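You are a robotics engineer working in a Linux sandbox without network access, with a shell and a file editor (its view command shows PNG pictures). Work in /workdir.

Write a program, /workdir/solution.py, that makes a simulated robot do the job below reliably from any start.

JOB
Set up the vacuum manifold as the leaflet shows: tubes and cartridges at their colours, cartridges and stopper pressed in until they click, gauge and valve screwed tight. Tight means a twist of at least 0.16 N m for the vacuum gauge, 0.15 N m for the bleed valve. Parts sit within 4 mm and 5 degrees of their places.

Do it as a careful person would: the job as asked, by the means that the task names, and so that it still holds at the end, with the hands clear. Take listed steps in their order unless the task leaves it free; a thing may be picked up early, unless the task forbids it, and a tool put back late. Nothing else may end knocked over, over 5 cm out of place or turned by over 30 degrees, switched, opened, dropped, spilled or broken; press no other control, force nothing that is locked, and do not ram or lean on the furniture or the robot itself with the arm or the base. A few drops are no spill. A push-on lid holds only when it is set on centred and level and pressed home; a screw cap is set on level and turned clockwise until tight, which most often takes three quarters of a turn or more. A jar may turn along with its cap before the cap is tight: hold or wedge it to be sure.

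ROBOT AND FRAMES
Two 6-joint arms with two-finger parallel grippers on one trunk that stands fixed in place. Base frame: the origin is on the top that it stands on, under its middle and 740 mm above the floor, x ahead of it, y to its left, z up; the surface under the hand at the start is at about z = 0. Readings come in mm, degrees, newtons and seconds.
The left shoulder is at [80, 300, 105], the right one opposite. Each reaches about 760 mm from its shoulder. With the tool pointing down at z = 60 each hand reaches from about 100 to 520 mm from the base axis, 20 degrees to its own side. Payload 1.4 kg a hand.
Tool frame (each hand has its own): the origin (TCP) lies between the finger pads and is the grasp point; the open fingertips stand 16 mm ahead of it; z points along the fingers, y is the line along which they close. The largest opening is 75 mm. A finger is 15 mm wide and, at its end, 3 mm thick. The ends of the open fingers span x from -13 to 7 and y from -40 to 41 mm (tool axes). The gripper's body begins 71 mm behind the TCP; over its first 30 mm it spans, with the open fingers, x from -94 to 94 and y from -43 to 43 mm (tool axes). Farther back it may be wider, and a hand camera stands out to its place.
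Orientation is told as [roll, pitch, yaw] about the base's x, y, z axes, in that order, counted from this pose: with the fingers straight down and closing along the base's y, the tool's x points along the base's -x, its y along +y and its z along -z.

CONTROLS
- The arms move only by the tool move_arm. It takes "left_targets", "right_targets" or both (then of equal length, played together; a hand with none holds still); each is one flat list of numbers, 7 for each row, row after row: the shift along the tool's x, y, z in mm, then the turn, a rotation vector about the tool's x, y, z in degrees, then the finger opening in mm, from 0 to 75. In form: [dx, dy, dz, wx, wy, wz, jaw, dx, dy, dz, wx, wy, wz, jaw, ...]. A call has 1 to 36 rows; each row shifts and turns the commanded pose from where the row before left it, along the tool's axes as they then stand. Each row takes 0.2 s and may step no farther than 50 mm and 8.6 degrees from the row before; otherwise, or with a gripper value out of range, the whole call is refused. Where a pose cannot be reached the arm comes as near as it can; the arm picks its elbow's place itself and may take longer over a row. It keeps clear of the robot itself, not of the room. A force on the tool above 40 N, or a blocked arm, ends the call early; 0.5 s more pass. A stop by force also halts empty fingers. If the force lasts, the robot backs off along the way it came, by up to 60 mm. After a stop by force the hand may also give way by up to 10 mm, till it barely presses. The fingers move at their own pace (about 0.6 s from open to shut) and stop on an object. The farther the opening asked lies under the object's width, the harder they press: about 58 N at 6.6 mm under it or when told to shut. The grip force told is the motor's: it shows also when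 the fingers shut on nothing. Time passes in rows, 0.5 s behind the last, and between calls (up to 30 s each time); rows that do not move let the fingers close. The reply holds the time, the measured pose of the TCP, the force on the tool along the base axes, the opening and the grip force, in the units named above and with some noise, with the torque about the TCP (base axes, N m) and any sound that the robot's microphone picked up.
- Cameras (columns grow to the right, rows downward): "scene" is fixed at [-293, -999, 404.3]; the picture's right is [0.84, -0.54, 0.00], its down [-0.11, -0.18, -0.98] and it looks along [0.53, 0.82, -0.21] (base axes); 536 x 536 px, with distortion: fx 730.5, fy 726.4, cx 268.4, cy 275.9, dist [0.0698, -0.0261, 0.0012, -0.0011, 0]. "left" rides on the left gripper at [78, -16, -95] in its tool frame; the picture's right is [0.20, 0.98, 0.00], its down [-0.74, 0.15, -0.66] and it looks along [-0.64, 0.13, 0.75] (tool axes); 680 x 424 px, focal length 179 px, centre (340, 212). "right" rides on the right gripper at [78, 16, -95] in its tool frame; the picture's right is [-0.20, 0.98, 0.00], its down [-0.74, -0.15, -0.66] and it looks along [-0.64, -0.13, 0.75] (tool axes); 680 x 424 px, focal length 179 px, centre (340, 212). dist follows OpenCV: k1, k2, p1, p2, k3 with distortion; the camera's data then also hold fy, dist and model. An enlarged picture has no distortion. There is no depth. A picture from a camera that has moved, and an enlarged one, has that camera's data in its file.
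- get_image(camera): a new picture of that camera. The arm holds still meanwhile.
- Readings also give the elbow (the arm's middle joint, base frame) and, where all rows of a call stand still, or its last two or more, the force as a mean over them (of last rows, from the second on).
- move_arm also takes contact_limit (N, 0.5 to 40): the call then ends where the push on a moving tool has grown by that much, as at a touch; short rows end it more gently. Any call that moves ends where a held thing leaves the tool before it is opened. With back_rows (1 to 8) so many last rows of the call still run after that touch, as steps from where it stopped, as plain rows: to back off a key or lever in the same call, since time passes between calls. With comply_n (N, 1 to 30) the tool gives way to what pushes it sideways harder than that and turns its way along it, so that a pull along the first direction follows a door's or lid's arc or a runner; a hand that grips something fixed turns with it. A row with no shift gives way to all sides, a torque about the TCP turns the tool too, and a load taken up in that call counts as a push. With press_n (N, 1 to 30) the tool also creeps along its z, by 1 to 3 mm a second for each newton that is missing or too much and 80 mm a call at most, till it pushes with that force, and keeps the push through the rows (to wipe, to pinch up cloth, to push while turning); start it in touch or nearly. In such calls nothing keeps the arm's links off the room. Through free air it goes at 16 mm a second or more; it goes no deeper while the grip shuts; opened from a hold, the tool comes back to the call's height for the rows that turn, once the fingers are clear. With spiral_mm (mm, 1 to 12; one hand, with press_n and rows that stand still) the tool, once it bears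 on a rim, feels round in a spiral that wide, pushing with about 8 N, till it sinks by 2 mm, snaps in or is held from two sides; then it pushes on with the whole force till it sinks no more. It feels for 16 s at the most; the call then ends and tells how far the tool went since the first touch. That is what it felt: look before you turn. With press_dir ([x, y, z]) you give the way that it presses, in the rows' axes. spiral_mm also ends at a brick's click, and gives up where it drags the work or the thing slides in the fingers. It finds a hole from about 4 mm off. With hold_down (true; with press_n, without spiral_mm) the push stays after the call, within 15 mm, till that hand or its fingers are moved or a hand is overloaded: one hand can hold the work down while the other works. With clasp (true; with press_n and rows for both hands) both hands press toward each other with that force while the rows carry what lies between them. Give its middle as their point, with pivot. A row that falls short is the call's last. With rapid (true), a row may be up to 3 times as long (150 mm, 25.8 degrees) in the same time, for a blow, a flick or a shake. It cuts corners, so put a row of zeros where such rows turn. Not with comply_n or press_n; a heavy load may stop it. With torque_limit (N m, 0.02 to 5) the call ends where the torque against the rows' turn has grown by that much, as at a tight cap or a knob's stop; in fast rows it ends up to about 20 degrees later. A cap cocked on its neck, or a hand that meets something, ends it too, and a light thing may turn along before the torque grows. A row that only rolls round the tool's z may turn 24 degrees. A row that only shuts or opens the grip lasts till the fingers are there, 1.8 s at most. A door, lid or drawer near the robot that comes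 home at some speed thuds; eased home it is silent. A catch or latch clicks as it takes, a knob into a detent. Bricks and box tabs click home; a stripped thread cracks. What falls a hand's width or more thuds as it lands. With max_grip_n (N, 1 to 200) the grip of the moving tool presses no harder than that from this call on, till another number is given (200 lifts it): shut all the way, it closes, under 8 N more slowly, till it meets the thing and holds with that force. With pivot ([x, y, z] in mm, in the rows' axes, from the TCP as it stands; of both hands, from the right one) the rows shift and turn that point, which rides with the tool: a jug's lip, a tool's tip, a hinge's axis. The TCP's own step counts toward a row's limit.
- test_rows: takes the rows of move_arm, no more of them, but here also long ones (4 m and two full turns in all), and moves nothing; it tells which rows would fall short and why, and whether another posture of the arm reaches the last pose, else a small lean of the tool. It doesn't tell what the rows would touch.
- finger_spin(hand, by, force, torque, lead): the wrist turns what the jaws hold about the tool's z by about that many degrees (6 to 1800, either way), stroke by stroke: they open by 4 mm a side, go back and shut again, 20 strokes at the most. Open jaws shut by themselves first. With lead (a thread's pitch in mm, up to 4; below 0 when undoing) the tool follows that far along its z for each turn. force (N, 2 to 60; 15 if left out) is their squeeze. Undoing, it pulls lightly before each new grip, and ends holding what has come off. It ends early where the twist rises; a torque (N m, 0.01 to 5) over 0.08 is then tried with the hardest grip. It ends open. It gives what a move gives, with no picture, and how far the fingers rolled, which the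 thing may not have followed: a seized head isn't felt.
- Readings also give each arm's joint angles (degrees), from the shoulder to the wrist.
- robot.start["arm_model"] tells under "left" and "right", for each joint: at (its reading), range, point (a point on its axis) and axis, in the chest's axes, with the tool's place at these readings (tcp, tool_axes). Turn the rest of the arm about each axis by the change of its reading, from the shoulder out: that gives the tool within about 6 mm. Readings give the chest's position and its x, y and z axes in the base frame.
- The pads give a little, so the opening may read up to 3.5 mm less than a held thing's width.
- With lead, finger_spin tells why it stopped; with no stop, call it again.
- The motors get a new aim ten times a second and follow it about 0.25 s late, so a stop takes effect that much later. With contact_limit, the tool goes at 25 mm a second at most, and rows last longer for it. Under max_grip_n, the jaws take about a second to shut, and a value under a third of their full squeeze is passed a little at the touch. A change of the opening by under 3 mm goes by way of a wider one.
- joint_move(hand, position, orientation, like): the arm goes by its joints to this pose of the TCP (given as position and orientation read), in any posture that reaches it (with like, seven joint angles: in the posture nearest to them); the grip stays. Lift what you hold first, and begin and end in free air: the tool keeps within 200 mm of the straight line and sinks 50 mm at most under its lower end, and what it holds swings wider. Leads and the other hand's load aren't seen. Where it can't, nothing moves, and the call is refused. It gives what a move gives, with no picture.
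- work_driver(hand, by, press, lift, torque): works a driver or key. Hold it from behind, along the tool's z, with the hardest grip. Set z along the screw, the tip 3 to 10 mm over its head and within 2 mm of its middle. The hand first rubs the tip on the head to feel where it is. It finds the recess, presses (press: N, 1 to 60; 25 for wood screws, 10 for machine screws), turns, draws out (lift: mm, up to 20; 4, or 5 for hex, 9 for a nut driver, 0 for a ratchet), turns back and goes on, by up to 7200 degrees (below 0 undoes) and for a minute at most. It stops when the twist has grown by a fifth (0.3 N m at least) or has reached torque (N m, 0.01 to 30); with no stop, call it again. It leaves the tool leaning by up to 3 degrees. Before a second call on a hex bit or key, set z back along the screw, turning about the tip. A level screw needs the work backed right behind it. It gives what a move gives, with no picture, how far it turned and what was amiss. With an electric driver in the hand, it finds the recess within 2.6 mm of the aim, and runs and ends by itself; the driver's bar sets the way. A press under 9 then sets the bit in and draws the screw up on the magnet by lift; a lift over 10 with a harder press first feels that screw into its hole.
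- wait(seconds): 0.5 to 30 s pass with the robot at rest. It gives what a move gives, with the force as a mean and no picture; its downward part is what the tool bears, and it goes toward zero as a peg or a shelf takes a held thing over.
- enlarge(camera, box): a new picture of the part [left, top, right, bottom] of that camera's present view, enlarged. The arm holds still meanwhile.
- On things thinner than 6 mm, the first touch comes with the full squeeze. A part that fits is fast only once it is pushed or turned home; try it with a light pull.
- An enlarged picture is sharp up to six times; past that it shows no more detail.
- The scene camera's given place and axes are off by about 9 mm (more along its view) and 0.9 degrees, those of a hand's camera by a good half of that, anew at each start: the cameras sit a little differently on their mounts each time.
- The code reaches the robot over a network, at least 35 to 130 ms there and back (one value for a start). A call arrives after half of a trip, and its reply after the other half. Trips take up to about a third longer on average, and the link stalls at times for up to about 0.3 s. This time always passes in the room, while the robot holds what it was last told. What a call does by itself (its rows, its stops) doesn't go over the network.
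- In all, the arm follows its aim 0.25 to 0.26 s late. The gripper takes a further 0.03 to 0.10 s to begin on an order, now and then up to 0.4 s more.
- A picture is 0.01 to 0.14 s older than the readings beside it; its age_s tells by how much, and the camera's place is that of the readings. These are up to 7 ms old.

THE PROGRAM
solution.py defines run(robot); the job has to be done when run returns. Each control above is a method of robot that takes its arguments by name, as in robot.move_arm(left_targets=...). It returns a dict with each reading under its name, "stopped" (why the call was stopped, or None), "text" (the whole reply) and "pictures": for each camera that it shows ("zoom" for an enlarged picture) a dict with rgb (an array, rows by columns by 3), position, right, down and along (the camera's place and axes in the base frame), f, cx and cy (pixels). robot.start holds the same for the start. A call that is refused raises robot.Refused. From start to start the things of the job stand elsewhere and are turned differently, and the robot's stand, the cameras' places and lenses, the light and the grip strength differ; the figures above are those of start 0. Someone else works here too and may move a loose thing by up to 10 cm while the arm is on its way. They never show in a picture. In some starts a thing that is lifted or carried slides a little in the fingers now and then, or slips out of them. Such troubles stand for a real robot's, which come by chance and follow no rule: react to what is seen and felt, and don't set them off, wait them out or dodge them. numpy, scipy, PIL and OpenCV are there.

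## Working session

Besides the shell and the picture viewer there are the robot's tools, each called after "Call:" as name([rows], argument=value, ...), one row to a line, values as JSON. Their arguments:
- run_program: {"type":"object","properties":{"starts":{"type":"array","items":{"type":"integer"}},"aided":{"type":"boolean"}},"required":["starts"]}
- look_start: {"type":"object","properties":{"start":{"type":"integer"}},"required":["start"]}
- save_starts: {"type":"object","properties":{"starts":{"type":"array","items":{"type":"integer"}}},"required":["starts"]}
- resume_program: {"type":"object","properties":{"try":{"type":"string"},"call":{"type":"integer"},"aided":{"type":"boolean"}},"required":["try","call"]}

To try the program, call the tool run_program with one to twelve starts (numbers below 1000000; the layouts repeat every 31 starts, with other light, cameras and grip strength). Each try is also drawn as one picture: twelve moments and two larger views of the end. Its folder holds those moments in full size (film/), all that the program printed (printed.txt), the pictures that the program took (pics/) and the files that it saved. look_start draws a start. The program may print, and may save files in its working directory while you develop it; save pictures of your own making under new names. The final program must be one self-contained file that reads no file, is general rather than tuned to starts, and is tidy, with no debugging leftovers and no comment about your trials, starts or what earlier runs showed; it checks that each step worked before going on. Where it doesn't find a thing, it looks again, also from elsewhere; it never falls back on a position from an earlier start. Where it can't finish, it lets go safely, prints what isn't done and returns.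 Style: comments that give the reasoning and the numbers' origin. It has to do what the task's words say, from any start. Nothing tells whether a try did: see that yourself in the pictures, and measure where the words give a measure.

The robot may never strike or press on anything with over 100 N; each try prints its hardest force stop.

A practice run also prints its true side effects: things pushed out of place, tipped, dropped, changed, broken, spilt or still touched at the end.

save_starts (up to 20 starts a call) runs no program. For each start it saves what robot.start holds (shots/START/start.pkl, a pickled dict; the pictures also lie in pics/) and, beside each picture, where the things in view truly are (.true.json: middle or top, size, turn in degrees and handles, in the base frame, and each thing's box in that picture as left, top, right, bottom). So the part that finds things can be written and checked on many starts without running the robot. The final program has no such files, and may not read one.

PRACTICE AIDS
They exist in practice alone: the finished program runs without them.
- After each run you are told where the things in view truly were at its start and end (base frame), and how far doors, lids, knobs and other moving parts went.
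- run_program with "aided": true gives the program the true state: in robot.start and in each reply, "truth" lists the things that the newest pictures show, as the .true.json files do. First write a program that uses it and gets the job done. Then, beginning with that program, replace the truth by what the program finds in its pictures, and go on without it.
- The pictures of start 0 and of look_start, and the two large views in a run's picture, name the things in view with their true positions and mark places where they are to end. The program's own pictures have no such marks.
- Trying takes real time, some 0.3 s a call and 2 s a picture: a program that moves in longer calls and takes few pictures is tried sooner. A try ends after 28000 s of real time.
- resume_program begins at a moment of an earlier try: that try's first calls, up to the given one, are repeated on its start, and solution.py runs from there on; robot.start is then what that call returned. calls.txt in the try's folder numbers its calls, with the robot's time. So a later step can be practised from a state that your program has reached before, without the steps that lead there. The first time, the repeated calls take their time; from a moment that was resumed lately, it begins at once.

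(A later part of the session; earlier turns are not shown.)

```bash
cd /workdir; sed -n 1,400p src/g_find.py
```

```text
# ---------------------------------------------------------------------------------------------
# Finding things

LANDMARKS = {"lid": lid_model(), "rack": rack_model(), "stand": stand_model(), "block": block_model(),
             "tank": tank_model()}
# What the job needs besides: (kind, colour) -> model, count.
PARTS = {**{("tube", c): (tube_model(c), 1) for c in COLOURS},
         **{("cartridge", c): (cartridge_model(c), 1) for c in COLOURS},
         ("gauge", None): (gauge_model(), 1), ("valve", None): (valve_model(), 1),
         ("stopcock", None): (stopcock_model(), 5), ("stopper", None): (stopper_model(), 1)}
# Postures from which a hand looks over the table: drawn in and high, the wrist turned to one side
# or the other so that the camera looks down. Those turned farthest toward a wall come last.
LOOKOUTS = {1: [(-17, -25, 86, 82, 58, 104), (6, -17, 76, 79, 152, -102), (41, -30, 107, 83, 141, -106),
                (30, -20, 92, 82, 54, 95), (-45, -36, 95, 82, 57, 106), (-30, -22, 92, 81, 140, -104),
                (-75, -25, 102, 80, 56, 104)],
            -1: [(-3, -10, 89, 82, 51, 80), (20, -26, 100, 82, 141, -104), (46, -29, 115, 82, 131, -108),
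                 (30, -20, 92, 82, 54, 95), (-25, -22, 92, 81, 140, -104), (-56, -23, 96, 83, 56, 107)]}
TOPS = {"block": BLOCK_TOP, "stand": STAND_TOP, "lid": LID_TOP, "rack": RACK_TOP}
TILES = [(0, 0, 360, 224), (320, 0, 680, 224), (0, 200, 360, 424), (320, 200, 680, 424)]


def bounds(model, pose):
    points = np.vstack(model.pieces)
    return put(pose, corners(points.min(0), points.max(0)))


def poses_from_marks(model, shot, z=0.0):
    """Upright poses at the height z at which most of the model's row of marks meets patches of their paint."""
    spots = np.array([spot for spot, _ in model.marks], float)
    paints = [[paint] if paint else COLOURS for _, paint in model.marks]
    patches = {}
    for paint in {p for options in paints for p in options}:
        uv, area = shot.blobs(paint, 3)
        points = shot.on_plane(uv, z + spots[0, 2])
        size = area * (put(inv(shot.cam), points)[:, 2] / shot.f) ** 2
        keep = (size < (70 if paint == "black" else 700)) & (norm(points - shot.cam[:3, 3], axis=1) < 900)
        patches[paint] = points[keep & ~shot.sample(shot.robot, uv)][:80]
    found = [np.vstack([patches[p] for p in options]) for options in paints]
    poses = []
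    for i, j in itertools.permutations(range(len(spots)), 2):
        span = spots[j, 0] - spots[i, 0]
        if span > 60:
            ratio = norm(found[j] - found[i][:, None], axis=2) / span
            for a, b in np.argwhere(abs(ratio - 1) < 0.09):
                a, b = found[i][a], found[j][b]
                pose = slide((a + b) / 2) @ turn(Z, heading(b - a)) @ slide(-(spots[i] + spots[j]) / 2)
                misses = vec(*[norm(f - p, axis=1).min(initial=99) for f, p in zip(found, put(pose, spots))])
                if (misses < 9).sum() >= 4:
                    poses.append((np.minimum(misses, 12).sum(), pose))
    distinct = []
    for _, pose in sorted(poses, key=lambda p: p[0]):
        if all(max(distance(pose, other)) > 15 for other in distinct):
            distinct.append(pose)
    return distinct[:4]


def fit_landmark(model, shot, pose, slack):
    """Fit of a large thing that may be slack mm from where it is expected."""
    scale = shot.f / norm(pose[:3, 3] - shot.cam[:3, 3])
    spread = sigmas(12, 12, 12, 2, 2, 3)
    starts = [pose]
    if slack > 3:
        towards = unit(shot.cam[:3, 3] - pose[:3, 3])
        guesses = [slide(towards * d * slack) @ pose @ turn(Z, a) for d in (0, -0.6, 0.6) for a in (0, -2.5, 2.5)]
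        starts = [p for _, p in sorted((shifted(model, shot, g, slack * scale, 3) for g in guesses),
                                       key=lambda t: -t[0])[:3]]
    fit = max((refine(model, [shot], start, start, spread) for start in starts), key=lambda f: f.good)
    if model.contour and fit.count:  # a faint contour is about three times less sure than a sharp edge
        fit.information = fit.information / 9
    return fit


def rest_axes(model, pose):
    """Frame at a lying part's middle, with x along it and z up."""
    middle, axis = put(pose, (0, 0, model.length / 2)), pose[:3, 2]
    return slide(middle) @ turn(Z, heading(axis) if abs(axis[2]) < 0.9 else 0)


def fit_part(model, shot, guesses, slack, loose=1.0, seated=False):
    """Best fit among the guesses of a slim part at rest, with the share of its paints that show."""
    scale = shot.f / put(inv(shot.cam), guesses[0][:3, 3])[2]
    tries = sorted((shifted(model, shot, g, slack * scale) + (g,) for g in guesses), key=lambda t: -t[0])
    fits = []
    for _, start, guess in tries[:3]:
        middle, eye = put(start, (0, 0, model.length / 2)), shot.cam[:3, 3]
        rise = put(guess, (0, 0, model.length / 2))[2] - middle[2]
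        standing = abs(guess[2, 2]) > 0.9
        if not standing or eye[2] - middle[2] > 0.6 * norm(eye - middle):  # back to its height, along the sight line
            start = slide((eye - middle) * rise / (eye - middle)[2]) @ start
        spread = sigmas(5, 5, 0.7 * loose, 0.7, 0.7, 10) if standing else sigmas(5, 5, 0.7 * loose, 5, 0.7 * loose, 8)
        prior, axes = start, rest_axes(model, start)
        if seated:  # its hole fixes it better than one picture does
            prior, axes, spread = guess, slide(guess[:3, 3]), sigmas(0.5, 0.5, 1, 0.6, 0.6, 10)
        fit = refine(model, [shot], start, prior, spread, axes, (10, 8, 6, 4, 3, 2, 2))
        fit.paint = float(paint_score(model, shot, fit.pose)) if model.paints else 1.0
        fits.append(fit)
    return max(fits, key=lambda f: f.good + 0.5 * f.paint)


def lever_evidence(model, shot, pose):
    """Above zero if a stopcock's lever shows where this pose has it, below if it should show and does not."""
    spots = put(pose, LEVER)
    seen = shot.sees(spots) & ~hidden(LEVER, put(inv(pose), shot.cam[:3, 3]), model.solids[:5], -0.5)
    return (shot.sample(shot.mask("orange"), shot.project(spots)) - 0.35)[seen].sum()


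def convincing(fit, seated=False, expected=False):
    """Less is asked of a fit in a hole, where it had little freedom to meet edges by chance, and of one where
    the thing was known to be: there its paints may be in the shade."""
    good = fit.good + 0.12 * seated
    if expected:
        return fit.count > 30 and good > 0.55 and good + 0.5 * fit.paint > 0.8
    return fit.count > 30 and good > 0.55 and fit.paint > 0.5 - 0.3 * (good > 0.85) and good + 0.5 * fit.paint > 1.03


class Finder:
    """Keeps the room's things up to date from the hands' pictures."""

    def __init__(self, arms, room, calibration):
        self.arms, self.room, self.calibration = arms, room, calibration
        self.overview = []  # the wide pictures that the map is made from

    # Large things

    def register(self, thing, z):
        thing.landmark = self.calibration.landmark(thing.pose, z)
        thing.pose = self.calibration.places[thing.landmark]

    def recalibrate(self, shots=()):
        """Solves anew. Whatever stands in a landmark moves along with it."""
        errors = self.calibration.solve()
        for thing in self.room.things:
            if thing.landmark is not None:
                self.relocate(thing, self.calibration.places[thing.landmark])
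        for shot in shots:
            shot.cam = self.calibration.camera(shot.side, shot.q, shot.read)
        return errors

    def relocate(self, thing, pose):
        motion, thing.pose = pose @ inv(thing.pose), pose
        for other in self.room.things:
            if other.seat is thing and other.landmark is None:
                self.relocate(other, motion @ other.pose)

    def screen(self, shot, *subjects):
        """Lets all things but the subjects hide what is behind them in a picture."""
        back, middle = inv(shot.cam), vec(0, 0, 0)
        for thing in self.room.things:
            uv = shot.project(bounds(thing.model, thing.pose))
            if thing not in subjects and (uv.max(0) > 0).all() and (uv.min(0) < shot.size).all():
                shot.screens += [planes @ inv(back @ thing.pose) for planes in thing.model.solids
                                 if (planes @ (*put(inv(back @ thing.pose), middle), 1)).max() > 2]
        return shot

    def in_view(self, arm, points):
        """The share of the points that the hand's camera has in view, past its own fingers."""
        uv, ahead = arm.pixels(points)
        screens = [hull(piece) for piece in hand_pieces(arm.width)]
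        return (ahead & (uv > 0).all(1) & (uv < (680, 424)).all(1)
                & ~hidden(put(inv(arm.tool), points), arm.eye[:3, 3], screens, -1.0)).mean()

    def sight(self, arm, thing, slack):
        """Fits a large thing in a new picture. Returns the picture and the fit, or None."""
        shot = self.screen(arm.zoom(bounds(thing.model, thing.pose), slack + 4), thing)
        fit = fit_landmark(thing.model, shot, thing.pose, slack)
        self.show(thing.name, thing.model, shot, fit)  #dbg
        # Locked on to the wrong hole of a row, a fit reaches 0.5. A glimpse of one end has to fit all but fully.
        if fit.count > 0.25 * sum(map(len, thing.model.points)):
            return (shot, fit) if fit.good > (0.6 if thing.kind in ("stand", "tank") else 0.68) else None
        return (shot, fit) if fit.count > 70 and fit.good > 0.85 and slack <= 6 else None

    def acquaint(self, things, reach=700):
        """Lets each arm see the large things within its reach from two sides.

        Only things that both have seen tie the arms together; untied, they disagree by up to 4 cm.
        """
        for arm in self.arms:
            near = [t for t in things if t.landmark is not None and norm(t.pose[:3, 3] - arm_base(arm.side)) < reach]
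            for thing in sorted(near, key=lambda t: norm(t.pose[:3, 3] - arm_base(arm.side))):
                def views():
                    return [put(thing.pose, inv(seen)[:3, 3]) for side, _, _, number, seen, _ in self.calibration.sightings
                            if side == arm.side and number == thing.landmark]

                before = views()
                with contextlib.suppress(Trouble):
                    while len(views()) < 2 and len(before) < 3:
                        arm.other.stand_aside()
                        self.look_at(arm, put(thing.pose, np.vstack(thing.model.points)[::16]), 260, before)
                        before.append((arm.tool @ arm.eye)[:3, 3])
                        seen = self.sight(arm, thing, 12 if views() or thing.kind == "tank" else 45)
                        if seen:
                            self.calibration.add(seen[0], thing.landmark, seen[1])
                            say("   tie", arm.name, thing.name, seen[1].pose[:3, 3] - thing.pose[:3, 3], self.recalibrate()[-1].round(1))  #dbg
                            self.recalibrate()

    def spot_landmarks(self, arm, shots):
        """Measures the known large things in view, and seeks by their marks those that are missing or moved."""
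        for kind, model in LANDMARKS.items():
            thing, seen = self.room.one(kind), None
            if thing is not None:
                if (norm(thing.pose[:2, 3] - arm.tool[:2, 3]) > 560
                        or self.in_view(arm, put(thing.pose, np.vstack(model.points)[::9])) < 0.55):
                    continue
                sightings = sum(s[0] == arm.side for s in self.calibration.sightings)
                seen = self.sight(arm, thing, 28 if sightings < 3 else 14)
            if not seen and kind != "tank" and (thing is None or thing.seat is None):
                thing = thing or Thing(kind, model, EYE)
                seen = self.sight_by_marks(arm, thing, shots)
                if seen:
                    self.room.things += [thing] * (thing not in self.room.things)
                    self.register(thing, 0.0)
            if seen and thing.landmark is not None:
                self.calibration.add(seen[0], thing.landmark, seen[1])
                self.recalibrate(shots)

    def sight_by_marks(self, arm, thing, shots):
        """Takes a large thing to where its marks show on the table, if a closer picture bears that out."""
        before = thing.pose
        rough = [fit_landmark(thing.model, shot, pose, 10) for shot in shots for pose in poses_from_marks(thing.model, shot)]
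        for fit in sorted((f for f in rough if f.good > 0.6), key=lambda f: -f.good)[:2]:
            self.relocate(thing, levelled(fit.pose, fit.pose[2, 3]))
            seen = self.sight(arm, thing, 12)
            if seen and seen[1].pose[2, 2] > 0.99 and abs(seen[1].pose[2, 3]) < 28:
                self.relocate(thing, levelled(seen[1].pose, 0))
                return seen
        self.relocate(thing, before)
        return None

    def tank_guesses(self, shots):
        """Places where the pictures agree on a rectangle of faint edges at the height of the tank's rim."""
        step = 2.5
        grid = np.stack(np.meshgrid(np.arange(100, 620, step), np.arange(-500, 900, step), [TANK_TOP],
                                    indexing="ij"), -1)[:, :, 0]
        points = grid.reshape(-1, 3)
        total, views = np.zeros((2, len(points))), np.zeros(len(points))
        known = [put(t.pose, p) for t in self.room.things for p in t.model.pieces]
        for shot in shots:
            uv = shot.project(points)
            seen = np.flatnonzero(shot.inside(uv, 3) & (put(inv(shot.cam), points)[:, 2] > 20)
                                  & (norm(points - shot.cam[:3, 3], axis=1) < 2.4 * (shot.cam[2, 3] - TANK_TOP)))
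            seen = seen[~shot.sample(shot.robot | silhouette(shot, known, 3), uv[seen])]
            maps, (u, v) = shot.edge_maps("rgb", 1, 0.022), np.rint(uv[seen]).astype(int).T
            for k, axis in enumerate((X, Y)):
                along = shot.project(points[seen] + axis) - uv[seen]
                direction = np.rint(np.arctan2(-along[:, 0], along[:, 1]) * 8 / np.pi).astype(int) % 8
                total[k, seen] += maps[direction, v, u]
            views[seen] += 1
            shot.cache.clear()
        evidence = (total / (views + 1)).reshape((2,) + grid.shape[:2]).astype("f")
        # The table shows through the tank.
        floor = self.room.floor[tuple(np.rint((grid[..., :2] - GRID[0, 0]) / CELL).astype(int).T)].T
        floor = cv2.blur(floor.astype("f"), (80, 32)) > 0.6
        guesses = []
        for yaw in range(-114, -65, 2):
            score = 0
            for k, (a, b) in enumerate((((111, 0, 0), (0, 40, 0)), ((0, 51, 0), (100, 0, 0)))):
                for s in (1, -1):
                    spots = put(turn(Z, yaw), s * vec(*a) + np.linspace(-1, 1, 30)[:, None] * b)
                    kernel = np.zeros((101, 101), "f")
                    np.add.at(kernel, tuple((np.rint(spots[:, :2] / step).astype(int) + 50).T), 1 / 30)
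                    score = score + np.sqrt(np.maximum(cv2.filter2D(evidence[k], -1, kernel,
                                                                    borderType=cv2.BORDER_CONSTANT), 0))
            guesses.append(((score * floor).max(), upright(*points[(score * floor).argmax(), :2], 0, yaw)))
        return [pose for _, pose in sorted(guesses, key=lambda g: -g[0])]

    def find_tank(self):
        model, tried = LANDMARKS["tank"], []
        for guess in self.tank_guesses(self.overview):
            if len(tried) == 3 or any(distance(guess, other)[0] < 15 for other in tried):
                continue
            tried.append(guess)
            arm, shots = min(self.arms, key=lambda a: abs(guess[1, 3] - arm_base(a.side)[1])), []
            for _ in range(3):
                with contextlib.suppress(Trouble):
                    self.look_at(arm, put(guess, np.vstack(model.points)[::16]), 300, [s.cam[:3, 3] for s in shots])
                    shots.append(self.screen(arm.zoom(bounds(model, guess), 10)))
                    self.spot_landmarks(arm, [])
            if len(shots) < 2:
                continue
            self.recalibrate(shots)
            fit = refine(model, shots, guess, guess, sigmas(6, 6, 0.5, 0.1, 0.1, 3), reaches=(12, 9, 6, 4, 3, 2, 2))
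            fits = [fit_landmark(model, shot, fit.pose, 0) for shot in shots]
            for shot, single in zip(shots, fits):  #dbg
                self.show("tank", model, shot, single)  #dbg
            if np.median([f.good for f in fits]) > 0.65:
                tank = Thing("tank", model, fit.pose)
                self.room.things.append(tank)
                self.register(tank, 0.0)
                for shot, single in zip(shots, fits):
                    self.calibration.add(shot, tank.landmark, single)
                self.recalibrate()
                return

    # Looking around

    def look_at(self, arm, points, reach, avoid=(), along=-Z):
        """Takes the camera to about reach mm from the points, with them in view, away from earlier places."""
        middle = points.mean(0)
        r = arm.random.uniform(-1, 1, (6, 4000))
        rays = unit(np.c_[r[0], r[1], -0.45 - 0.6 * abs(r[2])])
        aims = unit(np.c_[1.0 * r[3], -0.68 + 0.33 * r[4], np.ones(4000)])  # above the fingers in the picture
        spins = Rotation.from_rotvec(rays * np.pi * r[5, :, None]) * Rotation.from_rotvec(
            unit(np.cross(aims, rays)) * np.radians(angle_between(aims, rays))[:, None])
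        ranges = reach * arm.random.uniform(0.8, 2.2, 4000)
        cameras = frame(spins.as_matrix(), middle - rays * ranges[:, None])
        q = inverse(arm.side, cameras @ inv(arm.eye))
        score = -ranges / reach - angle_between(rays, along) / 35 - norm((q - arm.q) * JOINT_REACH, axis=1) / 2000
        for place in avoid:
            score += np.minimum(angle_between(place - middle, -rays), 35) / 25
        tools, order = cameras @ inv(arm.eye), np.flatnonzero(margin(q) > 6)
        order = order[arm.lowest(tools[order], arm.width, arm.load) > OVERHEAD + 12]
        order = order[np.argsort(-score[order])][:150]
        if len(order):
            order = order[arm.clearance(tools[order], arm.width, arm.load) > ROOMY + 5]
        screens = [hull(put(inv(arm.eye), piece)) for piece in hand_pieces(arm.width)]
        solids = [planes @ inv(t.pose) for t in self.room.things if t.landmark is not None for planes in t.model.solids]
        for k in order[:40]:
            local = put(inv(cameras[k]), points)
            seen = (abs(local[:, :2]) < local[:, 2:] * (1.8, 1.12)).all(1) & ~hidden(local, np.zeros(3), screens, -3.0)
            score[k] += 5 * (seen & ~hidden(points, cameras[k, :3, 3], solids, 2.0)).mean()
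        for k in sorted(order[:40], key=lambda k: -score[k])[:3]:
            try:
                return arm.travel(q[k])
            except Trouble:
                continue
        raise Trouble("no place to look from")

    def scan(self, arm):
        """Takes a wide picture for the map, and enlarged ones of where it shows the table. Returns these."""
        wide = arm.picture()
        wide.robot = arm.robot_mask(wide)
        bare = wide.mask("table") & ~wide.robot
        shots = [arm.picture(box) for box in TILES if bare[box[1]:box[3], box[0]:box[2]].mean() > 0.06]
        for shot in shots:
            shot.robot = arm.robot_mask(shot)
        self.spot_landmarks(arm, [wide] + shots)
        self.overview = self.overview[:13] + (self.overview[13:] + [wide])[-10:]
        for shot in [wide] + shots:
            shot.cache.clear()
        return shots

    def survey(self):
        """Looks over the table from the lookouts. Returns the enlarged pictures."""
        tiles = []
        for number in range(max(map(len, LOOKOUTS.values()))):
            for arm in self.arms:
                for q in np.array(LOOKOUTS[arm.side][number:number + 1], float):
                    if arm.clearance(forward(arm.side, q[None]), 0)[0] > ROOMY:
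                        with contextlib.suppress(Trouble):
                            arm.jaw = 0.0
                            arm.travel(q)
                            tiles += self.scan(arm)
            if number >= 1 and self.calibration.sightings:
                self.recalibrate(self.overview + tiles)
                self.room.chart(self.overview)
        return tiles

    def sweep(self):
        """Looks down on one part of the table after the other, from new sides. Returns the enlarged pictures."""
        tiles = []
        for y, x in itertools.product((600, 350, 100, -150, -400), (200, 450)):
            arm, points = self.nearest_arm(vec(x, y, 0)), (x, y, 0) + corners((-110, -110, 0), (110, 110, 1))
            if self.room.open_at(vec(x, y, 0)) or abs(y) < 500:
                with contextlib.suppress(Trouble):
                    arm.jaw = 0.0
                    self.look_at(arm, points, 300, [s.cam[:3, 3] for s in self.overview[13:]][-2:])
                    tiles += self.scan(arm)
        return tiles

    # Small things

    def missing(self):
        return [key for key, (_, count) in PARTS.items() if len(self.room.of_kind(*key)) < count]

    def holes(self, kind):
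        """Where parts of a kind can stand before they are used: (fixture, pose, depth)."""
        stand, block = self.room.one("stand"), self.room.one("block")
        if kind in ("tube", "cartridge"):
            return [(stand, stand.pose @ slide(x, 24 if kind == "tube" else -24, STAND_FLOOR), STAND_TOP - STAND_FLOOR)
                    for x in STAND_HOLES] if stand else []
        if block is None:
            return []
        if kind in POCKETS:
            return [(block, block.pose @ slide(*POCKETS[kind], BLOCK_TOP - 10), 10.0)]
        return [(block, block.pose @ slide(x, y, BLOCK_TOP - 19), 19.0) for (x, y, _), _ in block.model.marks]

    def sockets(self, kind, colour):
        """Where a part belongs: (fixture, pose, depth)."""
        fixture = self.room.one("rack" if kind == "tube" else "lid")
        if fixture is None:
            return []
        x = PORTS[COLOURS.index(colour)] if colour else None
        if kind == "tube":
            holes = [((x, PORT_Y, RACK_FLOOR), TANK_TOP - IN_TANK["rack"] - RACK_FLOOR - 8)]
        elif kind in THREADS:
            holes = [((*THREADS[kind], LID_TOP - 10), 10.0)]
        elif kind == "cartridge":
            holes = [((x, PORT_Y, LID_TOP - 19 + SOCKET), 8.0)]
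        else:
            holes = [((x, PORT_Y, LID_TOP - 19), 19.0) for x in (PORTS[5:] if kind == "stopper" else PORTS[:5])]
```

```bash
cd /workdir; sed -n 400,749p src/g_find.py
```

```text
            holes = [((x, PORT_Y, LID_TOP - 19), 19.0) for x in (PORTS[5:] if kind == "stopper" else PORTS[:5])]
        return [(fixture, fixture.pose @ slide(*tip), depth) for tip, depth in holes]

    def tops(self):
        """The flat tops that a part could lie on, from the highest down: (thing, height)."""
        return sorted(((t, t.pose[2, 3] + top) for kind, top in TOPS.items() for t in self.room.of_kind(kind)),
                      key=lambda pair: -pair[1])

    def support(self, point):
        """Height of what lies under a point."""
        return next((top for thing, top in self.tops()
                     if (abs(put(inv(thing.pose), point))[:2] < thing.model.bulk[0][1][:2]).all()), 0.0)

    def landing(self, shot, uv, height):
        """Where a pixel's sight line is so high above what lies under it."""
        for _, top in self.tops():
            if self.support(shot.on_plane(uv, top + height)) == top:
                return shot.on_plane(uv, top + height)
        return shot.on_plane(uv, height)

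    def seeds(self, shots):
        """Patches like those of the missing parts that no known thing explains: [paint, place, views]."""
        patches = [PARTS[key][0].patch for key in self.missing()]
        known = [put(t.pose, p) for t in self.room.things if t.kind not in LANDMARKS for p in t.model.pieces]
        known += [put(t.pose, corners((x - 13, y - 7, z), (x + 13, y + 7, z + 1))) for t in self.room.things
                  if t.kind in ("lid", "rack") for (x, y, z), _ in t.model.marks]
        fixtures = [put(t.pose, p) for t, _ in self.tops() for p in t.model.pieces]
        seeds = []
        for shot in shots:
            explained, grey = shot.robot | silhouette(shot, known, 3), silhouette(shot, fixtures, 2)
            ground = cv2.blur((shot.mask("table") | grey).astype("f"), (int(shot.f / 6),) * 2)
            for paint in {patch[0] for patch in patches}:
                for uv, area in zip(*shot.blobs(paint, 8, grey if paint in ("black", "white") else None)):
                    place = self.landing(shot, uv, 10)
                    local = put(inv(shot.cam), place)
                    size = area * (local[2] / shot.f) ** 2 * local[2] / norm(local)
                    if (any(p == paint and 0.3 < size / usual < 2 for p, _, usual in patches)
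                            and not shot.sample(explained, uv) and shot.sample(ground, uv) > 0.35
                            and norm(local) < 2.2 * shot.cam[2, 3] and self.room.open_at(place)):
                        same = [s for s in seeds if s[0] == paint and norm(s[1] - place) < 17]
                        if same:
                            same[0][1] += (place - same[0][1]) / (same[0][2] + 1)
                            same[0][2] += 1
                        else:
                            seeds.append([paint, place, 1])
            shot.cache.clear()
        return sorted(seeds, key=lambda s: -s[2])

    def identify(self, shot, key, place=None):
        """Seeks a part in a picture: standing in a hole, or lying near the place. Returns it or None."""
        model, found = PARTS[key][0], []
        for fixture, pose, depth in self.holes(key[0]) + [s for s in self.sockets(*key) if s[0].done]:
            if self.room.vacant(pose) and shot.sees(put(pose, [(0, 0, model.length * 0.7)]), 10)[0] and (
                    paint_score(model, shot, pose) > 0.3 if model.paints else True):
                found.append((fit_part(model, shot, [pose], 4, seated=True), fixture, depth))
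        if place is not None:
            paint, z, _ = model.patch
            uv, area = shot.blobs(paint, 0.15 * (shot.f / 30) ** 2 / 9)
            gaps = norm(shot.on_plane(uv, place[2]) - place, axis=1)
            for k in [k for k in np.argsort(-area) if gaps[k] < 30][:2]:
                guesses = []
                for rest in model.rests:
                    spot = put(rest, (0, 0, z))
                    yaws = np.arange(0, 360, 12 if abs(rest[2, 2]) < 0.9 else 360)
                    guesses += list(slide(self.landing(shot, uv[k], spot[2])) @ turn(Z, yaws) @ slide(-spot) @ rest)
                guesses = np.array(guesses)
                if model.paints:
                    guesses = guesses[np.argsort(-paint_score(model, shot, guesses))[:14]]
                found.append((fit_part(model, shot, guesses, 9, loose=2), None, 0.0))
        for fit, fixture, depth in sorted(found, key=lambda f: -f[0].good - 0.5 * f[0].paint)[:2]:
            self.show(f"{key}", model, shot, fit)  #dbg
            thing = Thing(key[0], model, fit.pose, key[1])
            thing.seat, thing.depth = fixture, depth
            if (convincing(fit, fixture is not None and key[1] is not None) and thing.middle[2] > self.support(thing.middle)
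                    and all(norm(t.middle - thing.middle) > 10 for t in self.room.things)):
                return thing
        return None

    def nearest_arm(self, place):
        return min([a for a in self.arms if a.held is None] or self.arms, key=lambda a: norm(place - arm_base(a.side)))

    def inspect(self, place, keys, spread, fixture=None, views=1):
        """Looks closely at a place for the missing parts among keys: in a fixture's holes, or else lying there."""
        arm, before, lying = self.nearest_arm(place), [], fixture is None
        points = place + corners((-spread, -spread, 0), (spread, spread, 15))
        for _ in range(views):
            if not set(keys) & set(self.missing()):
                return
            # The bands of standing parts show from the front, not from above.
            ray, along = place - (arm.tool @ arm.eye)[:3, 3], -Z if lying else unit(X - Z)
            if before or self.in_view(arm, points) < 1 or norm(ray) > 340 or angle_between(ray, along) > 30:
                try:
                    self.look_at(arm, points, 220, before, along)
                except Trouble:
                    return
            if not lying:  # measured from the same posture, its holes are where they show
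                self.check_large(arm, fixture, 12)
            shot = self.screen(arm.zoom(points, 5))
            shot.pale = 0.55 if not lying and fixture.seat else 1.0
            before.append(shot.cam[:3, 3])
            for key in keys:
                thing = self.identify(shot, key, place if lying else None) if key in self.missing() else None
                if thing is not None:
                    self.room.things.append(thing)
                    if lying:
                        return

    def follow_seeds(self, shots, views):
        """Looks closely at each patch that could be a missing part."""
        for paint, place, count in self.seeds(shots):
            keys = [key for key in self.missing() if PARTS[key][0].patch[0] == paint]
            taken = bulk_distance(place[None], np.zeros(1), [b for t in self.room.things if t.kind not in LANDMARKS
                                                             for b in t.bulk()])[0] < 4
            if keys and not taken and min(norm(place - arm_base(a.side)) for a in self.arms) < 740:
                say("seed", paint, place.round(), count)  #dbg
                self.inspect(place, keys[::-1], 60, None, views)

    def find_parts(self, shots, views):
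        """Looks into the fixtures' holes, then at each patch that could be a missing part."""
        for kinds, height in ((("tube",), 80), (("cartridge",), 55), (("gauge", "valve"), 30)):
            holes = [hole for kind in kinds for hole in self.holes(kind)]
            if holes:
                self.inspect(np.mean([pose[:3, 3] for _, pose, _ in holes], 0) + height * Z,
                             [key for key in PARTS if key[0] in kinds], 100, holes[0][0], views + (kinds[0] == "tube"))
        self.room.chart(self.overview)
        self.follow_seeds(shots, views)

    def find_all(self):
        """Surveys the table until everything is found, each time from more sides."""
        for views in (1, 2, 3):
            tiles = self.sweep() if self.overview else self.survey()
            if self.room.one("tank") is None and self.calibration.sightings:
                self.acquaint(self.room.things)
                self.recalibrate(self.overview)
                self.room.chart(self.overview)
                self.find_tank()
                self.acquaint(self.room.of_kind("tank"), 560)
                self.recalibrate(self.overview + tiles)
            self.find_parts(tiles, views)
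            self.recalibrate(self.overview)
            self.room.chart(self.overview)
            if not self.missing() and all(self.room.one(kind) for kind in LANDMARKS):
                return
            print("missing", self.missing(), [k for k in LANDMARKS if not self.room.one(k)])  #dbg

    # Things that have been moved or dropped

    def look_again(self, thing):
        """Looks at a thing's place from up to two other sides. Returns whether it is there."""
        arm = self.nearest_arm(thing.middle)
        before, large = [(arm.tool @ arm.eye)[:3, 3]], thing.kind in LANDMARKS
        points = put(thing.pose, np.vstack(thing.model.pieces)[::3])
        for _ in range(2):
            try:
                self.look_at(arm, points, 260 if large else 190, before, -Z if thing.seat is None else unit(X - 1.5 * Z))
            except Trouble:
                break
            before.append((arm.tool @ arm.eye)[:3, 3])
            if self.check(arm, thing, 12):
                thing.fresh = True
                return True
        return False

    def look_around(self, place, before):
        """A picture of all within 140 mm of a place, from a new side."""
        arm, points = self.nearest_arm(place), place + corners((-140, -140, 0), (140, 140, 1))
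        self.look_at(arm, place + (points - place) * 0.7, 300, before)
        shot = arm.zoom(points, 0)
        shot.robot = arm.robot_mask(shot)
        before.append(shot.cam[:3, 3])
        return arm, shot

    def search_large(self, thing):
        """Finds a large thing again by its marks."""
        before, tank = [], self.room.one("tank")
        for _ in range(3):
            arm, shot = self.look_around(thing.middle * (1, 1, 0), before)
            for seat, z in ((None, 0.0), (tank, IN_TANK[thing.kind])):
                for guess in poses_from_marks(thing.model, shot, z):
                    fit = fit_landmark(thing.model, shot, guess, 10)
                    if fit.good > 0.6 and (seat is None or norm(fit.pose[:2, 3] - tank.pose[:2, 3]) < 40):
                        self.relocate(thing, levelled(fit.pose, z))
                        thing.landmark, thing.seat, thing.depth = None, seat, seat and TANK_TOP - z or 0.0
                        if self.check_large(arm, thing) or self.look_again(thing):
                            return self.room.chart(self.overview + [shot])

    def refind(self, thing, dropped):
        """Finds a thing again: at its place, around it, then anywhere."""
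        seat = thing.seat
        if seat is not None and seat.kind != "tank" and not self.look_again(seat):
            self.search_large(seat)
        if not dropped and self.look_again(thing):
            return self.acquaint([thing], 560)
        if thing.kind == "tank":
            self.room.things.remove(thing)
            self.overview = []
            self.find_all()
            self.room.things += [thing] * (self.room.one("tank") is None)
            return None
        if thing.kind in LANDMARKS:
            self.search_large(thing)
            thing.done &= thing.seat is not None
            return self.follow_rack()
        self.room.things.remove(thing)
        place, key, before = thing.middle * (1, 1, 0), (thing.kind, thing.colour), []
        place[2] = self.support(place) + 10
        for fixture, pose, _ in self.holes(thing.kind) + self.sockets(*key):
            if norm(pose[:2, 3] - thing.pose[:2, 3]) < 12:  # it may have slid into the hole under it
                self.inspect(put(pose, (0, 0, thing.model.length - 20)), [key], 40, fixture, 2)
        for views in (1, 2):
            self.inspect(place, [key], 60, None, views)
            if key in self.missing():
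                with contextlib.suppress(Trouble):
                    self.follow_seeds([self.look_around(place, before)[1]], views)
        if key in self.missing():
            self.find_all()

    # Things that are being worked with

    def check_large(self, arm, thing, slack=6.0):
        """Measures a large thing anew from where the hand is. Returns its fit, or None if it does not show there."""
        seen = self.sight(arm, thing, slack)
        if not seen:
            return None
        shot, fit = seen
        if thing.landmark is not None and norm(put(fit.pose, fit.points) - put(thing.pose, fit.points), axis=1).mean() < 5:
            self.calibration.add(shot, thing.landmark, fit)
            residual = self.recalibrate()[-1]
            say("   residual", residual.round(1))  #dbg
            if residual < 6.5:
                return fit
            self.calibration.sightings.pop()
        if fit.count > 0.25 * sum(map(len, thing.model.points)):  # it has been moved
            height = thing.pose[2, 3] if thing.landmark is None else self.calibration.heights[thing.landmark]
            say("   anew", thing.name, fit.pose[:3, 3] - thing.pose[:3, 3])  #dbg
            self.relocate(thing, levelled(fit.pose, height))
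            self.register(thing, height)
            self.calibration.add(shot, thing.landmark, fit)
            self.follow_rack()
        self.recalibrate()
        return fit

    def follow_rack(self):
        """The rack in the tank shows better than the tank does: if it has been moved by more than its play, so has that."""
        tank, rack = self.room.one("tank"), self.room.one("rack")
        if rack is not None and rack.done and norm(rack.pose[:2, 3] - tank.pose[:2, 3]) > 12:
            tank.pose = levelled(rack.pose, 0)
            self.register(tank, 0.0)

    def check(self, arm, thing, slack=6.0):
        """Measures a resting thing anew from where the hand is. Returns whether it is still there."""
        if thing.kind in LANDMARKS:
            return bool(self.check_large(arm, thing, slack))
        seated = thing.seat is not None and bool(self.check_large(arm, thing.seat, slack))
        shot = self.screen(arm.zoom(bounds(thing.model, thing.pose), slack + 6), thing)
        guesses, banded = [thing.pose], seated and thing.colour is not None
        shot.pale = 0.55 if thing.seat is not None and thing.colour else 1.0
        if thing.seat is None and abs(thing.pose[2, 2]) < 0.8:
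            axes = rest_axes(thing.model, thing.pose)
            guesses += [axes @ turn(Z, a) @ inv(axes) @ thing.pose for a in (-7, 7)]
        elif thing.kind == "stopcock":
            guesses += [thing.pose @ turn(Z, a) for a in (-9, 9)]
        fit = fit_part(thing.model, shot, guesses, slack, 2.0, seated)
        if thing.kind == "stopcock":
            poses = fit.pose @ turn(Z, vec(0, 180))
            evidence = [lever_evidence(thing.model, shot, pose) for pose in poses]
            say("   lever", np.round(evidence, 1), "yaw", round(heading(fit.pose[:3, 0]), 1))  #dbg
            fit.pose = poses[int(evidence[1] > evidence[0] + 1)]
            fit.paint = max(fit.paint, float(paint_score(thing.model, shot, fit.pose)))
        self.show(thing.name, thing.model, shot, fit)  #dbg
        there = convincing(fit, banded, expected=True)
        if there:
            say("   moved by", fit.pose[:3, 3] - thing.pose[:3, 3], "tilt", angle_between(fit.pose[:3, 2], thing.pose[:3, 2]).round(1))  #dbg
            thing.pose = fit.pose
        return there

    def check_grip(self, arm, shot=None):
        """Measures how the held thing sits in the fingers. Returns whether it shows there.

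        Fits that agree are averaged; one that tells of a slip has to be clearly the better one.
        """
        thing, tool, point = arm.held, arm.tool, arm.choice.point
        if isinstance(arm.choice, Grab):  # it may sit anyhow, and is only laid down again
            return False
        shot = shot or self.screen(arm.zoom(bounds(thing.model, tool @ arm.grip), 8), thing)
        # The pads fix it along y; it can slide along them and swing between them.
        axes, before, fits = tool @ slide(point), tool @ arm.grips[0], []
        large = thing.kind in LANDMARKS
        spread = sigmas(1.2, 0.5, 1.2, 1, 3, 4) if large else sigmas(1.2, 0.5, 1.2, 1, 0.9, 1.5)

        def change(fit):
            box = bounds(thing.model, EYE)
            return norm(put(fit.pose, box) - put(tool @ arm.grip, box), axis=1).max() * bool(arm.grips[1:])

        def worth(fit):
            """A swing shows at the tip, and hardly anywhere else."""
            return (fit.good + 0.35 * fit.tip * (not large) - min(0.02 * change(fit), 0.12)
                    - np.dot((0.004, 0.012), np.minimum(distance(fit.pose, before), (10, 6))))

        for swings, slips, count in (((0, -1.7, 1.7, -3.5, 3.5, -5.5, 5.5), (0,), 7),
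                                     ((0, -3, 3, -7, 7, -11, 11, -16, 16, -21, 21, -27, 27, -34, 34), (0, 3, -3, -7, -12), 6)):
            guesses = [axes @ turn(Y, a) @ inv(axes) @ before @ slide(0, 0, d) for a in swings for d in slips]
            tries = sorted((shifted(thing.model, shot, g, 8) + (g,) for g in guesses), key=lambda t: -t[0])
            fits += [refine(thing.model, [shot], start, guess, spread, axes, (6, 4, 3, 2, 2))
                     for _, start, guess in [(0, tool @ arm.grip, tool @ arm.grip)] + tries[:count]]
            best = max(fits, key=worth)
            if best.good > 0.7 and (large or best.tip > 0.4):
                break
        self.show("held " + thing.name, thing.model, shot, best)  #dbg
        if best.count < 25 or best.good < 0.5:
            return False
        delta = log6(slide(-point) @ inv(tool) @ best.pose @ inv(arm.grip) @ slide(point))  #dbg
        say("   grip changed", delta[:3], np.degrees(delta[3:]), "t", round(best.tip, 2), "tip", best.pose[:3, 3] - put(tool, arm.grip[:3, 3]), "SLIP" * int(change(best) > 3))  #dbg
        seen = inv(tool) @ best.pose
        arm.grips = [seen, seen] if change(best) > 3 else arm.grips + [seen]
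        arm.grip = seen @ exp6(log6(inv(seen) @ np.array(arm.grips[1:])).mean(0))
        thing.pose = tool @ arm.grip
        return True

    def take_aim(self, arm, seat, pose):
        """Measures the held part and its hole in one close picture. Returns the pose as it shows there."""
        thing = arm.held
        under = [t for t in self.room.of_kind("stopcock")
                 if thing.kind == "cartridge" and t.seat is seat and norm(t.pose[:2, 3] - pose[:2, 3]) < 6]
        points = np.vstack([bounds(thing.model, thing.pose), put(pose, corners((-25, -25, -25 * len(under)), (25, 25, 0)))])
        shot = self.screen(arm.zoom(points, 6), thing, seat, *under)
        self.check_grip(arm, shot)
        shot.screens += [hull(put(inv(shot.cam) @ thing.pose, piece)) for piece in thing.model.pieces]
        fit = refine(seat.model, [shot], seat.pose, seat.pose, sigmas(1, 1, 0.7, 0.25, 0.25, 0.4), reaches=(6, 4, 3, 2, 2))
        if fit.good < 0.8:  # it is farther off than that fit reaches
            start = shifted(seat.model, shot, seat.pose, 7 * shot.f / norm(pose[:3, 3] - shot.cam[:3, 3]))[1]
            other = refine(seat.model, [shot], start, seat.pose, sigmas(2.5, 2.5, 1.5, 0.5, 0.5, 1))
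            fit = other if other.good > fit.good + 0.04 else fit
        self.show("aim " + seat.name, seat.model, shot, fit)  #dbg
        if fit.count > 40 and fit.good < 0.45:
            raise Lost(seat, "does not show under the " + thing.name)
        seen = fit.pose @ inv(seat.pose) @ pose if fit.good > 0.6 else pose
        say("   aim changed", seen[:3, 3] - pose[:3, 3])  #dbg
        shot.screens += [planes @ inv(seat.pose) @ shot.cam for planes in seat.model.solids]
        for stopcock in under:  # it stands a little loosely in its port
            guess = frame(stopcock.pose[:3, :3], seen[:3, 3] - SOCKET * Z)
            start = shifted(stopcock.model, shot, guess, 4, 1)[1]
            fit = refine(stopcock.model, [shot], start, guess, sigmas(0.6, 0.6, 0.4, 0.4, 0.4, 3), reaches=(4, 3, 2, 2))
            self.show("aim stopcock", stopcock.model, shot, fit)  #dbg
            say("   socket changed", put(fit.pose, SOCKET * Z) - seen[:3, 3])  #dbg
            if fit.count > 40 and fit.good < 0.4:
                raise Lost(stopcock, "does not show under the " + thing.name)
            if fit.count > 20 and fit.good > 0.55:
                seen = frame(seen[:3, :3], put(fit.pose, SOCKET * Z))
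        return seen
```

```bash
cd /workdir; cat src/z_dev.py dev/ed.py; sed -n 1,193p src/c_parts.py
```

```text
import resource, traceback


def resume(robot, path):
    job, DEV["calls"], DEV["n"] = load(path)
    for a in job.arms:
        a.robot = robot
    return job


def _skip(job, thing, trouble):
    if "no grip takes" in str(trouble) and len(thing.tried) > 1:
        print(DEV["calls"], "SKIP", trouble, thing.middle.round())
        dump(job, f"skip{DEV['calls']}", False)
        if thing.kind in ("rack", "lid"):
            raise Trouble("skip")
        thing.done = True
        return True


def _mark(job, thing):
    if thing.done and not any(not t.done for k in STEPS if thing.kind in k for t in job.room.things if t.kind in k):
        dump(job, thing.kind if thing.kind in ("rack", "tube", "lid", "cartridge") else "screws" if thing.kind in THREADS else "cocks", False)
    elif not any(a.held for a in job.arms):
        dump(job, f"c{DEV['calls']}", False, light=True)


def _cap(job):
    troubles = open("say.txt").read().count("TROUBLE")
    if DEV["calls"] > CAP[0] or troubles > CAP[1]:
        raise Trouble(f"dev cap: {DEV['calls']} calls, {troubles} troubles")


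CAP = 1700, 8
DEV.update(skip=_skip, mark=_mark, cap=_cap)
exec(open("/workdir/dev/conf.py").read())


def run(robot):
    robot = Counted(robot)
    job = None
    try:
        if RESUME:
            job = resume(robot, RESUME)
        else:
            job = Job(robot)
            job.prepare()
            dump(job, "found")
        if not SURVEY:
            job.assemble()
    except (Trouble, robot.Refused) as trouble:
        print("stopped:", trouble)
    except Exception:
        traceback.print_exc(file=sys.stdout)
    dump(job, "end")
    if not SURVEY:
        job.withdraw()
        print("not done:", job.undone(), "rss", resource.getrusage(0).ru_maxrss // 1000)
def sub(path,a,b,count=1):
    if '/' not in path: path=f'/workdir/src/{path}.py'
    t=open(path).read()
    assert t.count(a)>=1,(path,a[:60])
    assert count!=1 or t.count(a)==1,('multi',path,a[:60])
    open(path,'w').write(t.replace(a,b))
def between(path,a,b,new):
    path=f'/workdir/src/{path}.py'; s=open(path).read()
    i=s.index(a); j=s.index(b,i) if b else len(s)
    open(path,'w').write(s[:i]+new+s[j:])
# ---------------------------------------------------------------------------------------------
# The things of the job. All sizes were measured on the parts, from enlarged pictures.
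# Large things have their origin under their middle, x along their length and the labels at -y.
# Slim parts have it at the tip that goes in first, with z up their axis.

PORTS = vec(-85, -51, -17, 17, 51, 85)  # x of the lid's ports; the rack's holes lie under the first five
PORT_Y = -19.0
TANK_TOP = 120.0
IN_TANK = {"rack": 7.5, "lid": 115.0}  # the heights of their undersides there
LID_LIP, LID_TOP = 6.0, 18.0
RACK_TOP, RACK_FLOOR = 61.5, 3.0
BLOCK_TOP, STAND_TOP, STAND_FLOOR = 24.0, 36.0, 4.0
STAND_HOLES = vec(-88, -44, 0, 44, 88)
SOCKET = 41.0  # how far a cartridge's tip is above that of the stopcock in which it sits
THREADS = {"gauge": (-76, 24), "valve": (76, 24)}  # in the lid
POCKETS = {"gauge": (-45, 24.3), "valve": (45, 24.3)}  # in the block
LEVER = np.array([(0, -9.3, z) for z in (23.5, 36, 37.5, 39, 40.5)])  # points on a stopcock's lever


def rack_model():
    m = Model(2.5)
    m.box((-100, -41, RACK_TOP - 2.5), (100, 41, RACK_TOP))
    m.box((-97, -41, 16), (97, 41, 18.5), edges=False)
    for lo, hi in ((-100, -97), (97, 100)):
        m.box((lo, -41, 0), (hi, 41, RACK_TOP - 2.5), edges=False)
    for x, y in itertools.product((-100, 100), (-41, 41)):
        m.line((x, y, 0), (x, y, RACK_TOP), 3)
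    m.cone(RACK_TOP, 104.4, 8.65, rims=(1, 1), place=slide(0, 14, 0))
    m.marks = [((x, -34.25, RACK_TOP), colour) for x, colour in zip(PORTS, COLOURS)]
    for x in PORTS[:5]:
        m.ring(slide(x, PORT_Y, 0), RACK_TOP, 8.6)
        m.rectangle(x, -34.25, RACK_TOP, 21.3, 8.4)
    m.bulk = [(slide(0, 0, RACK_TOP / 2), vec(100, 41, RACK_TOP / 2), 0.0), m.bulk[-1]]
    return m


def lid_model():
    m = Model(3.0)
    m.box((-114, -54, LID_LIP), (114, 54, LID_TOP))
    m.box((-25.3, 8.5, LID_TOP), (25.3, 21.5, 43), edges=False)
    m.gap = 1.6
    for x, y, radius in [(x, PORT_Y, 3.3) for x in PORTS] + [(*THREADS["gauge"], 5.25), (*THREADS["valve"], 4.2)]:
        m.ring(slide(x, y, 0), LID_TOP, radius)
    m.gap = 2.2
    m.marks = [((x, -45.1, LID_TOP), colour) for x, colour in zip(PORTS, COLOURS)]
    for x in PORTS[:5]:
        m.rectangle(x, -45.1, LID_TOP, 21.5, 9.3)
    return m


def tank_model():
    """Of the clear tank only the outer contour shows reliably, and that faintly. Its corners are round."""
    m = Model(3.0, faint=1.0)
    for z in (0, TANK_TOP):
        m.rectangle(0, 0, z, 222, 102, trim=10)
    for x, y in itertools.product((-104, 104), (-44, 44)):
        m.cone(0, TANK_TOP, 7, rims=(0, 0), place=slide(x, y, 0), opaque=False)
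    m.contour, m.bulk = [hull(np.vstack(m.pieces))], []
    for s in (1, -1):
        m.box((-111, s * 47.5 - 3.5, 0), (111, s * 47.5 + 3.5, TANK_TOP), edges=False, opaque=False)
        m.box((s * 107.5 - 3.5, -51, 0), (s * 107.5 + 3.5, 51, TANK_TOP), edges=False, opaque=False)
    return m


def block_model():
    """The flat block in which gauge and valve come."""
    m = Model(3.0)
    m.box((-118, -48, 0), (118, 48, BLOCK_TOP))
    m.gap = 1.2
    m.marks = [((x, -28, BLOCK_TOP), "black") for x in range(-100, 101, 40)]
    for (x, y, z), _ in m.marks:
        m.ring(slide(x, y, 0), z, 3.5)
    return m


def stand_model():
    """The stand with the tubes in its back row and cartridges in its front row."""
    m = Model(3.0)
    m.box((-108, -44, 0), (108, 44, STAND_TOP))
    m.gap = 1.8
    for x, y in itertools.product(STAND_HOLES, (-24, 24)):
        m.ring(slide(x, y, 0), STAND_TOP, 8.3)
    m.marks = [((x, 24, 89), None) for x in STAND_HOLES]  # the tubes' bands, in any order
    return m


def slim(m, length, rests, patch, small=(0.004, 0.012)):
    """rests: the ways in which the part lies, as (tip height, tilt, roll).

    patch: paint, z and area (mm2) of the patch by which it is first spotted.
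    """
    m.length, m.patch, m.small = length, patch, small
    m.rests = [slide(0, 0, z) @ turn(Y, tilt) @ turn(Z, roll) for z, tilt, roll in rests]
    return m


def tube_model(colour):
    m = Model(1.2)
    m.cone(0, 8, 4, 8, rims=(0, 0), opaque=False)
    m.cones, m.bowls = [], [(vec(0, 0, 8), 8)]
    m.cone(8, 75.2, 8, rims=(0, 0), opaque=False)
    m.cone(75.2, 95.2, 8.05, paint=colour)
    m.cone(95.2, 99.7, 8, rims=(0, 1), opaque=False)
    return slim(m, 100, [(8, 90, 0)], (colour, 85, 320), (0.002, 0.01))


def cartridge_model(colour):
    m = Model(1.0)
    m.cone(0, 1.5, 1.5, 2.1, rims=(1, 0))
    m.cone(1.5, 8, 2.1, rims=(0, 0))
    m.cone(8, 11, 4.8, 7.75, rims=(1, 0))
    m.cone(11, 28, 7.75, rims=(0, 0), paint="white")
    m.cone(28, 48, 7.75, rims=(0, 0))
    m.cone(48, 70, 7.85, paint=colour)
    m.cone(70, 74, 7.75, rims=(0, 0))
    m.cone(74, 76, 10.4, rims=(1, 1))
    return slim(m, 76, [(7.3, 87.6, 0)], (colour, 59, 340))


def stopcock_model():
    """The lever is on the -y end of the cross barrel."""
    m = Model(0.9)
    m.cone(0, 4.7, 1.7, 3.2, rims=(1, 0))
    m.cone(4.7, 19, 3.2, rims=(0, 1), paint="white")
    m.cone(19, 48, 6.52, rims=(1, 0), paint="white")
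    m.cone(48, 49, 6.52, 5.5, rims=(0, 1))
    m.gap = 0.5
    m.ring(EYE, 49, 2.3)  # the dark socket shows best of all
    m.gap = 0.9
    m.cone(-11, 11, 4.5, place=slide(0, 0, 30) @ turn(X, -90))
    m.box((-1.3, -11, 22.5), (1.3, -7.2, 42), edges=False)
    m.spots(LEVER, (0, 0, 0), "orange", 1)
    return slim(m, 49, [(6.5, 90, roll) for roll in (-10, 10, 170, 190)], ("white", 30, 480), (0.005, 0.007))


def stopper_model():
    m = Model(0.9, layer="dark")
    m.cone(0, 4.7, 1.7, 3.2, rims=(1, 0))
    m.cone(4.7, 19, 3.2, rims=(0, 0), paint="black")
    m.cone(19, 40, 7.4, paint="black")
    m.spots(corners((-4, -4, 40), (4, 4, 40)), Z, "black", 1)
    return slim(m, 40, [(7.4, 90, 0)], ("black", 26, 460), (0.0, 0.03))


def valve_model():
    m = Model(1.0, layer="brass")
    m.cone(0, 1.8, 3.0, 3.9, rims=(1, 0))
    m.cone(1.8, 10, 3.9, rims=(0, 0))
    m.cone(10, 24, 7.0, rims=(1, 0), paint="yellow")
    m.cone(24, 41, 12.8, paint="yellow")
    m.cone(41, 54, 4.2, rims=(0, 0), paint="yellow")
    m.cone(54, 60, 4.5, 3.5, rims=(0, 1))
    m.spots(corners((-7, -7, 41), (7, 7, 41)), Z, "yellow", 3)
    return slim(m, 60, [(12.9, 90, 0)], ("yellow", 32, 800), (0.008, 0.015))


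def gauge_model():
    m = Model(1.0)
    m.cone(0, 1, 3.8, 4.8, rims=(1, 0))
    m.cone(1, 10, 4.8, rims=(0, 0))
    m.cone(10, 29.9, 7.7, rims=(0, 0))
    m.cone(29.9, 32, 18.9, 21)
    m.cone(32, 51.7, 21, rims=(0, 0))
    m.ring(EYE, 51.7, 18.95)  # the white dial
    return slim(m, 52, [(21, 90, 0), (52.5, 180, 0), (3.8, 62.4, 0)], ("black", 42, 1200), (0.0, 0.012))


def finger_model(side):
    """Outline of the fully open fingers, in the frame of the nominal camera."""
    m, back = Model(0.8), inv(nominal_camera(side))
    for s in (1, -1):
        inner = [(5, 0, 16.5), (-4, 0, 16.5)], [(-8.5, 0, 13), (-19.4, 0, 0), (-26.7, 0, -11), (-34.8, 0, -22)]
        outer = [(7, 2.5, 12), (6.8, 6.55, -10)], [(7.6, 8.3, -17), (8.1, 17.4, -40)]
        tip = [(6.3, 0.2, 15.5), (6.3, 2.2, 15.5)]
        for chain in (*inner, *outer, tip):
            m.gap = 0.25 if chain is tip else 0.8
            ends = put(back, [(x, s * (37.5 + y), z) for x, y, z in chain])
            for a, b in zip(ends, ends[1:]):
                m.line(a, b, 0.3)
    return m


# A finger is a wedge: at each z it reaches from x = 7 back to the given x, with the given thickness.
FINGER = [(16, -5, 2.7), (-5, -24, 6), (-14, -32, 7.5), (-22, -42, 11), (-30, -62, 15), (-38, -96, 19), (-56, -96, 22)]
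PALM = (-96, -43, -100), (8, 43, -55)


def hand_pieces(opening):
    """Corners of the convex pieces that the gripper is made of, in the tool frame."""
    pieces = [np.array([(x, s * (opening / 2 + y), z) for z, back, thick in FINGER[a:b]
                        for x in (7, back) for y in (0, thick)], float)
              for s in (1, -1) for a, b in ((0, 3), (2, 5), (4, 7))]
    return pieces + [corners(*PALM), corners((-75, -30, -200), (-13, 30, -100))]
```

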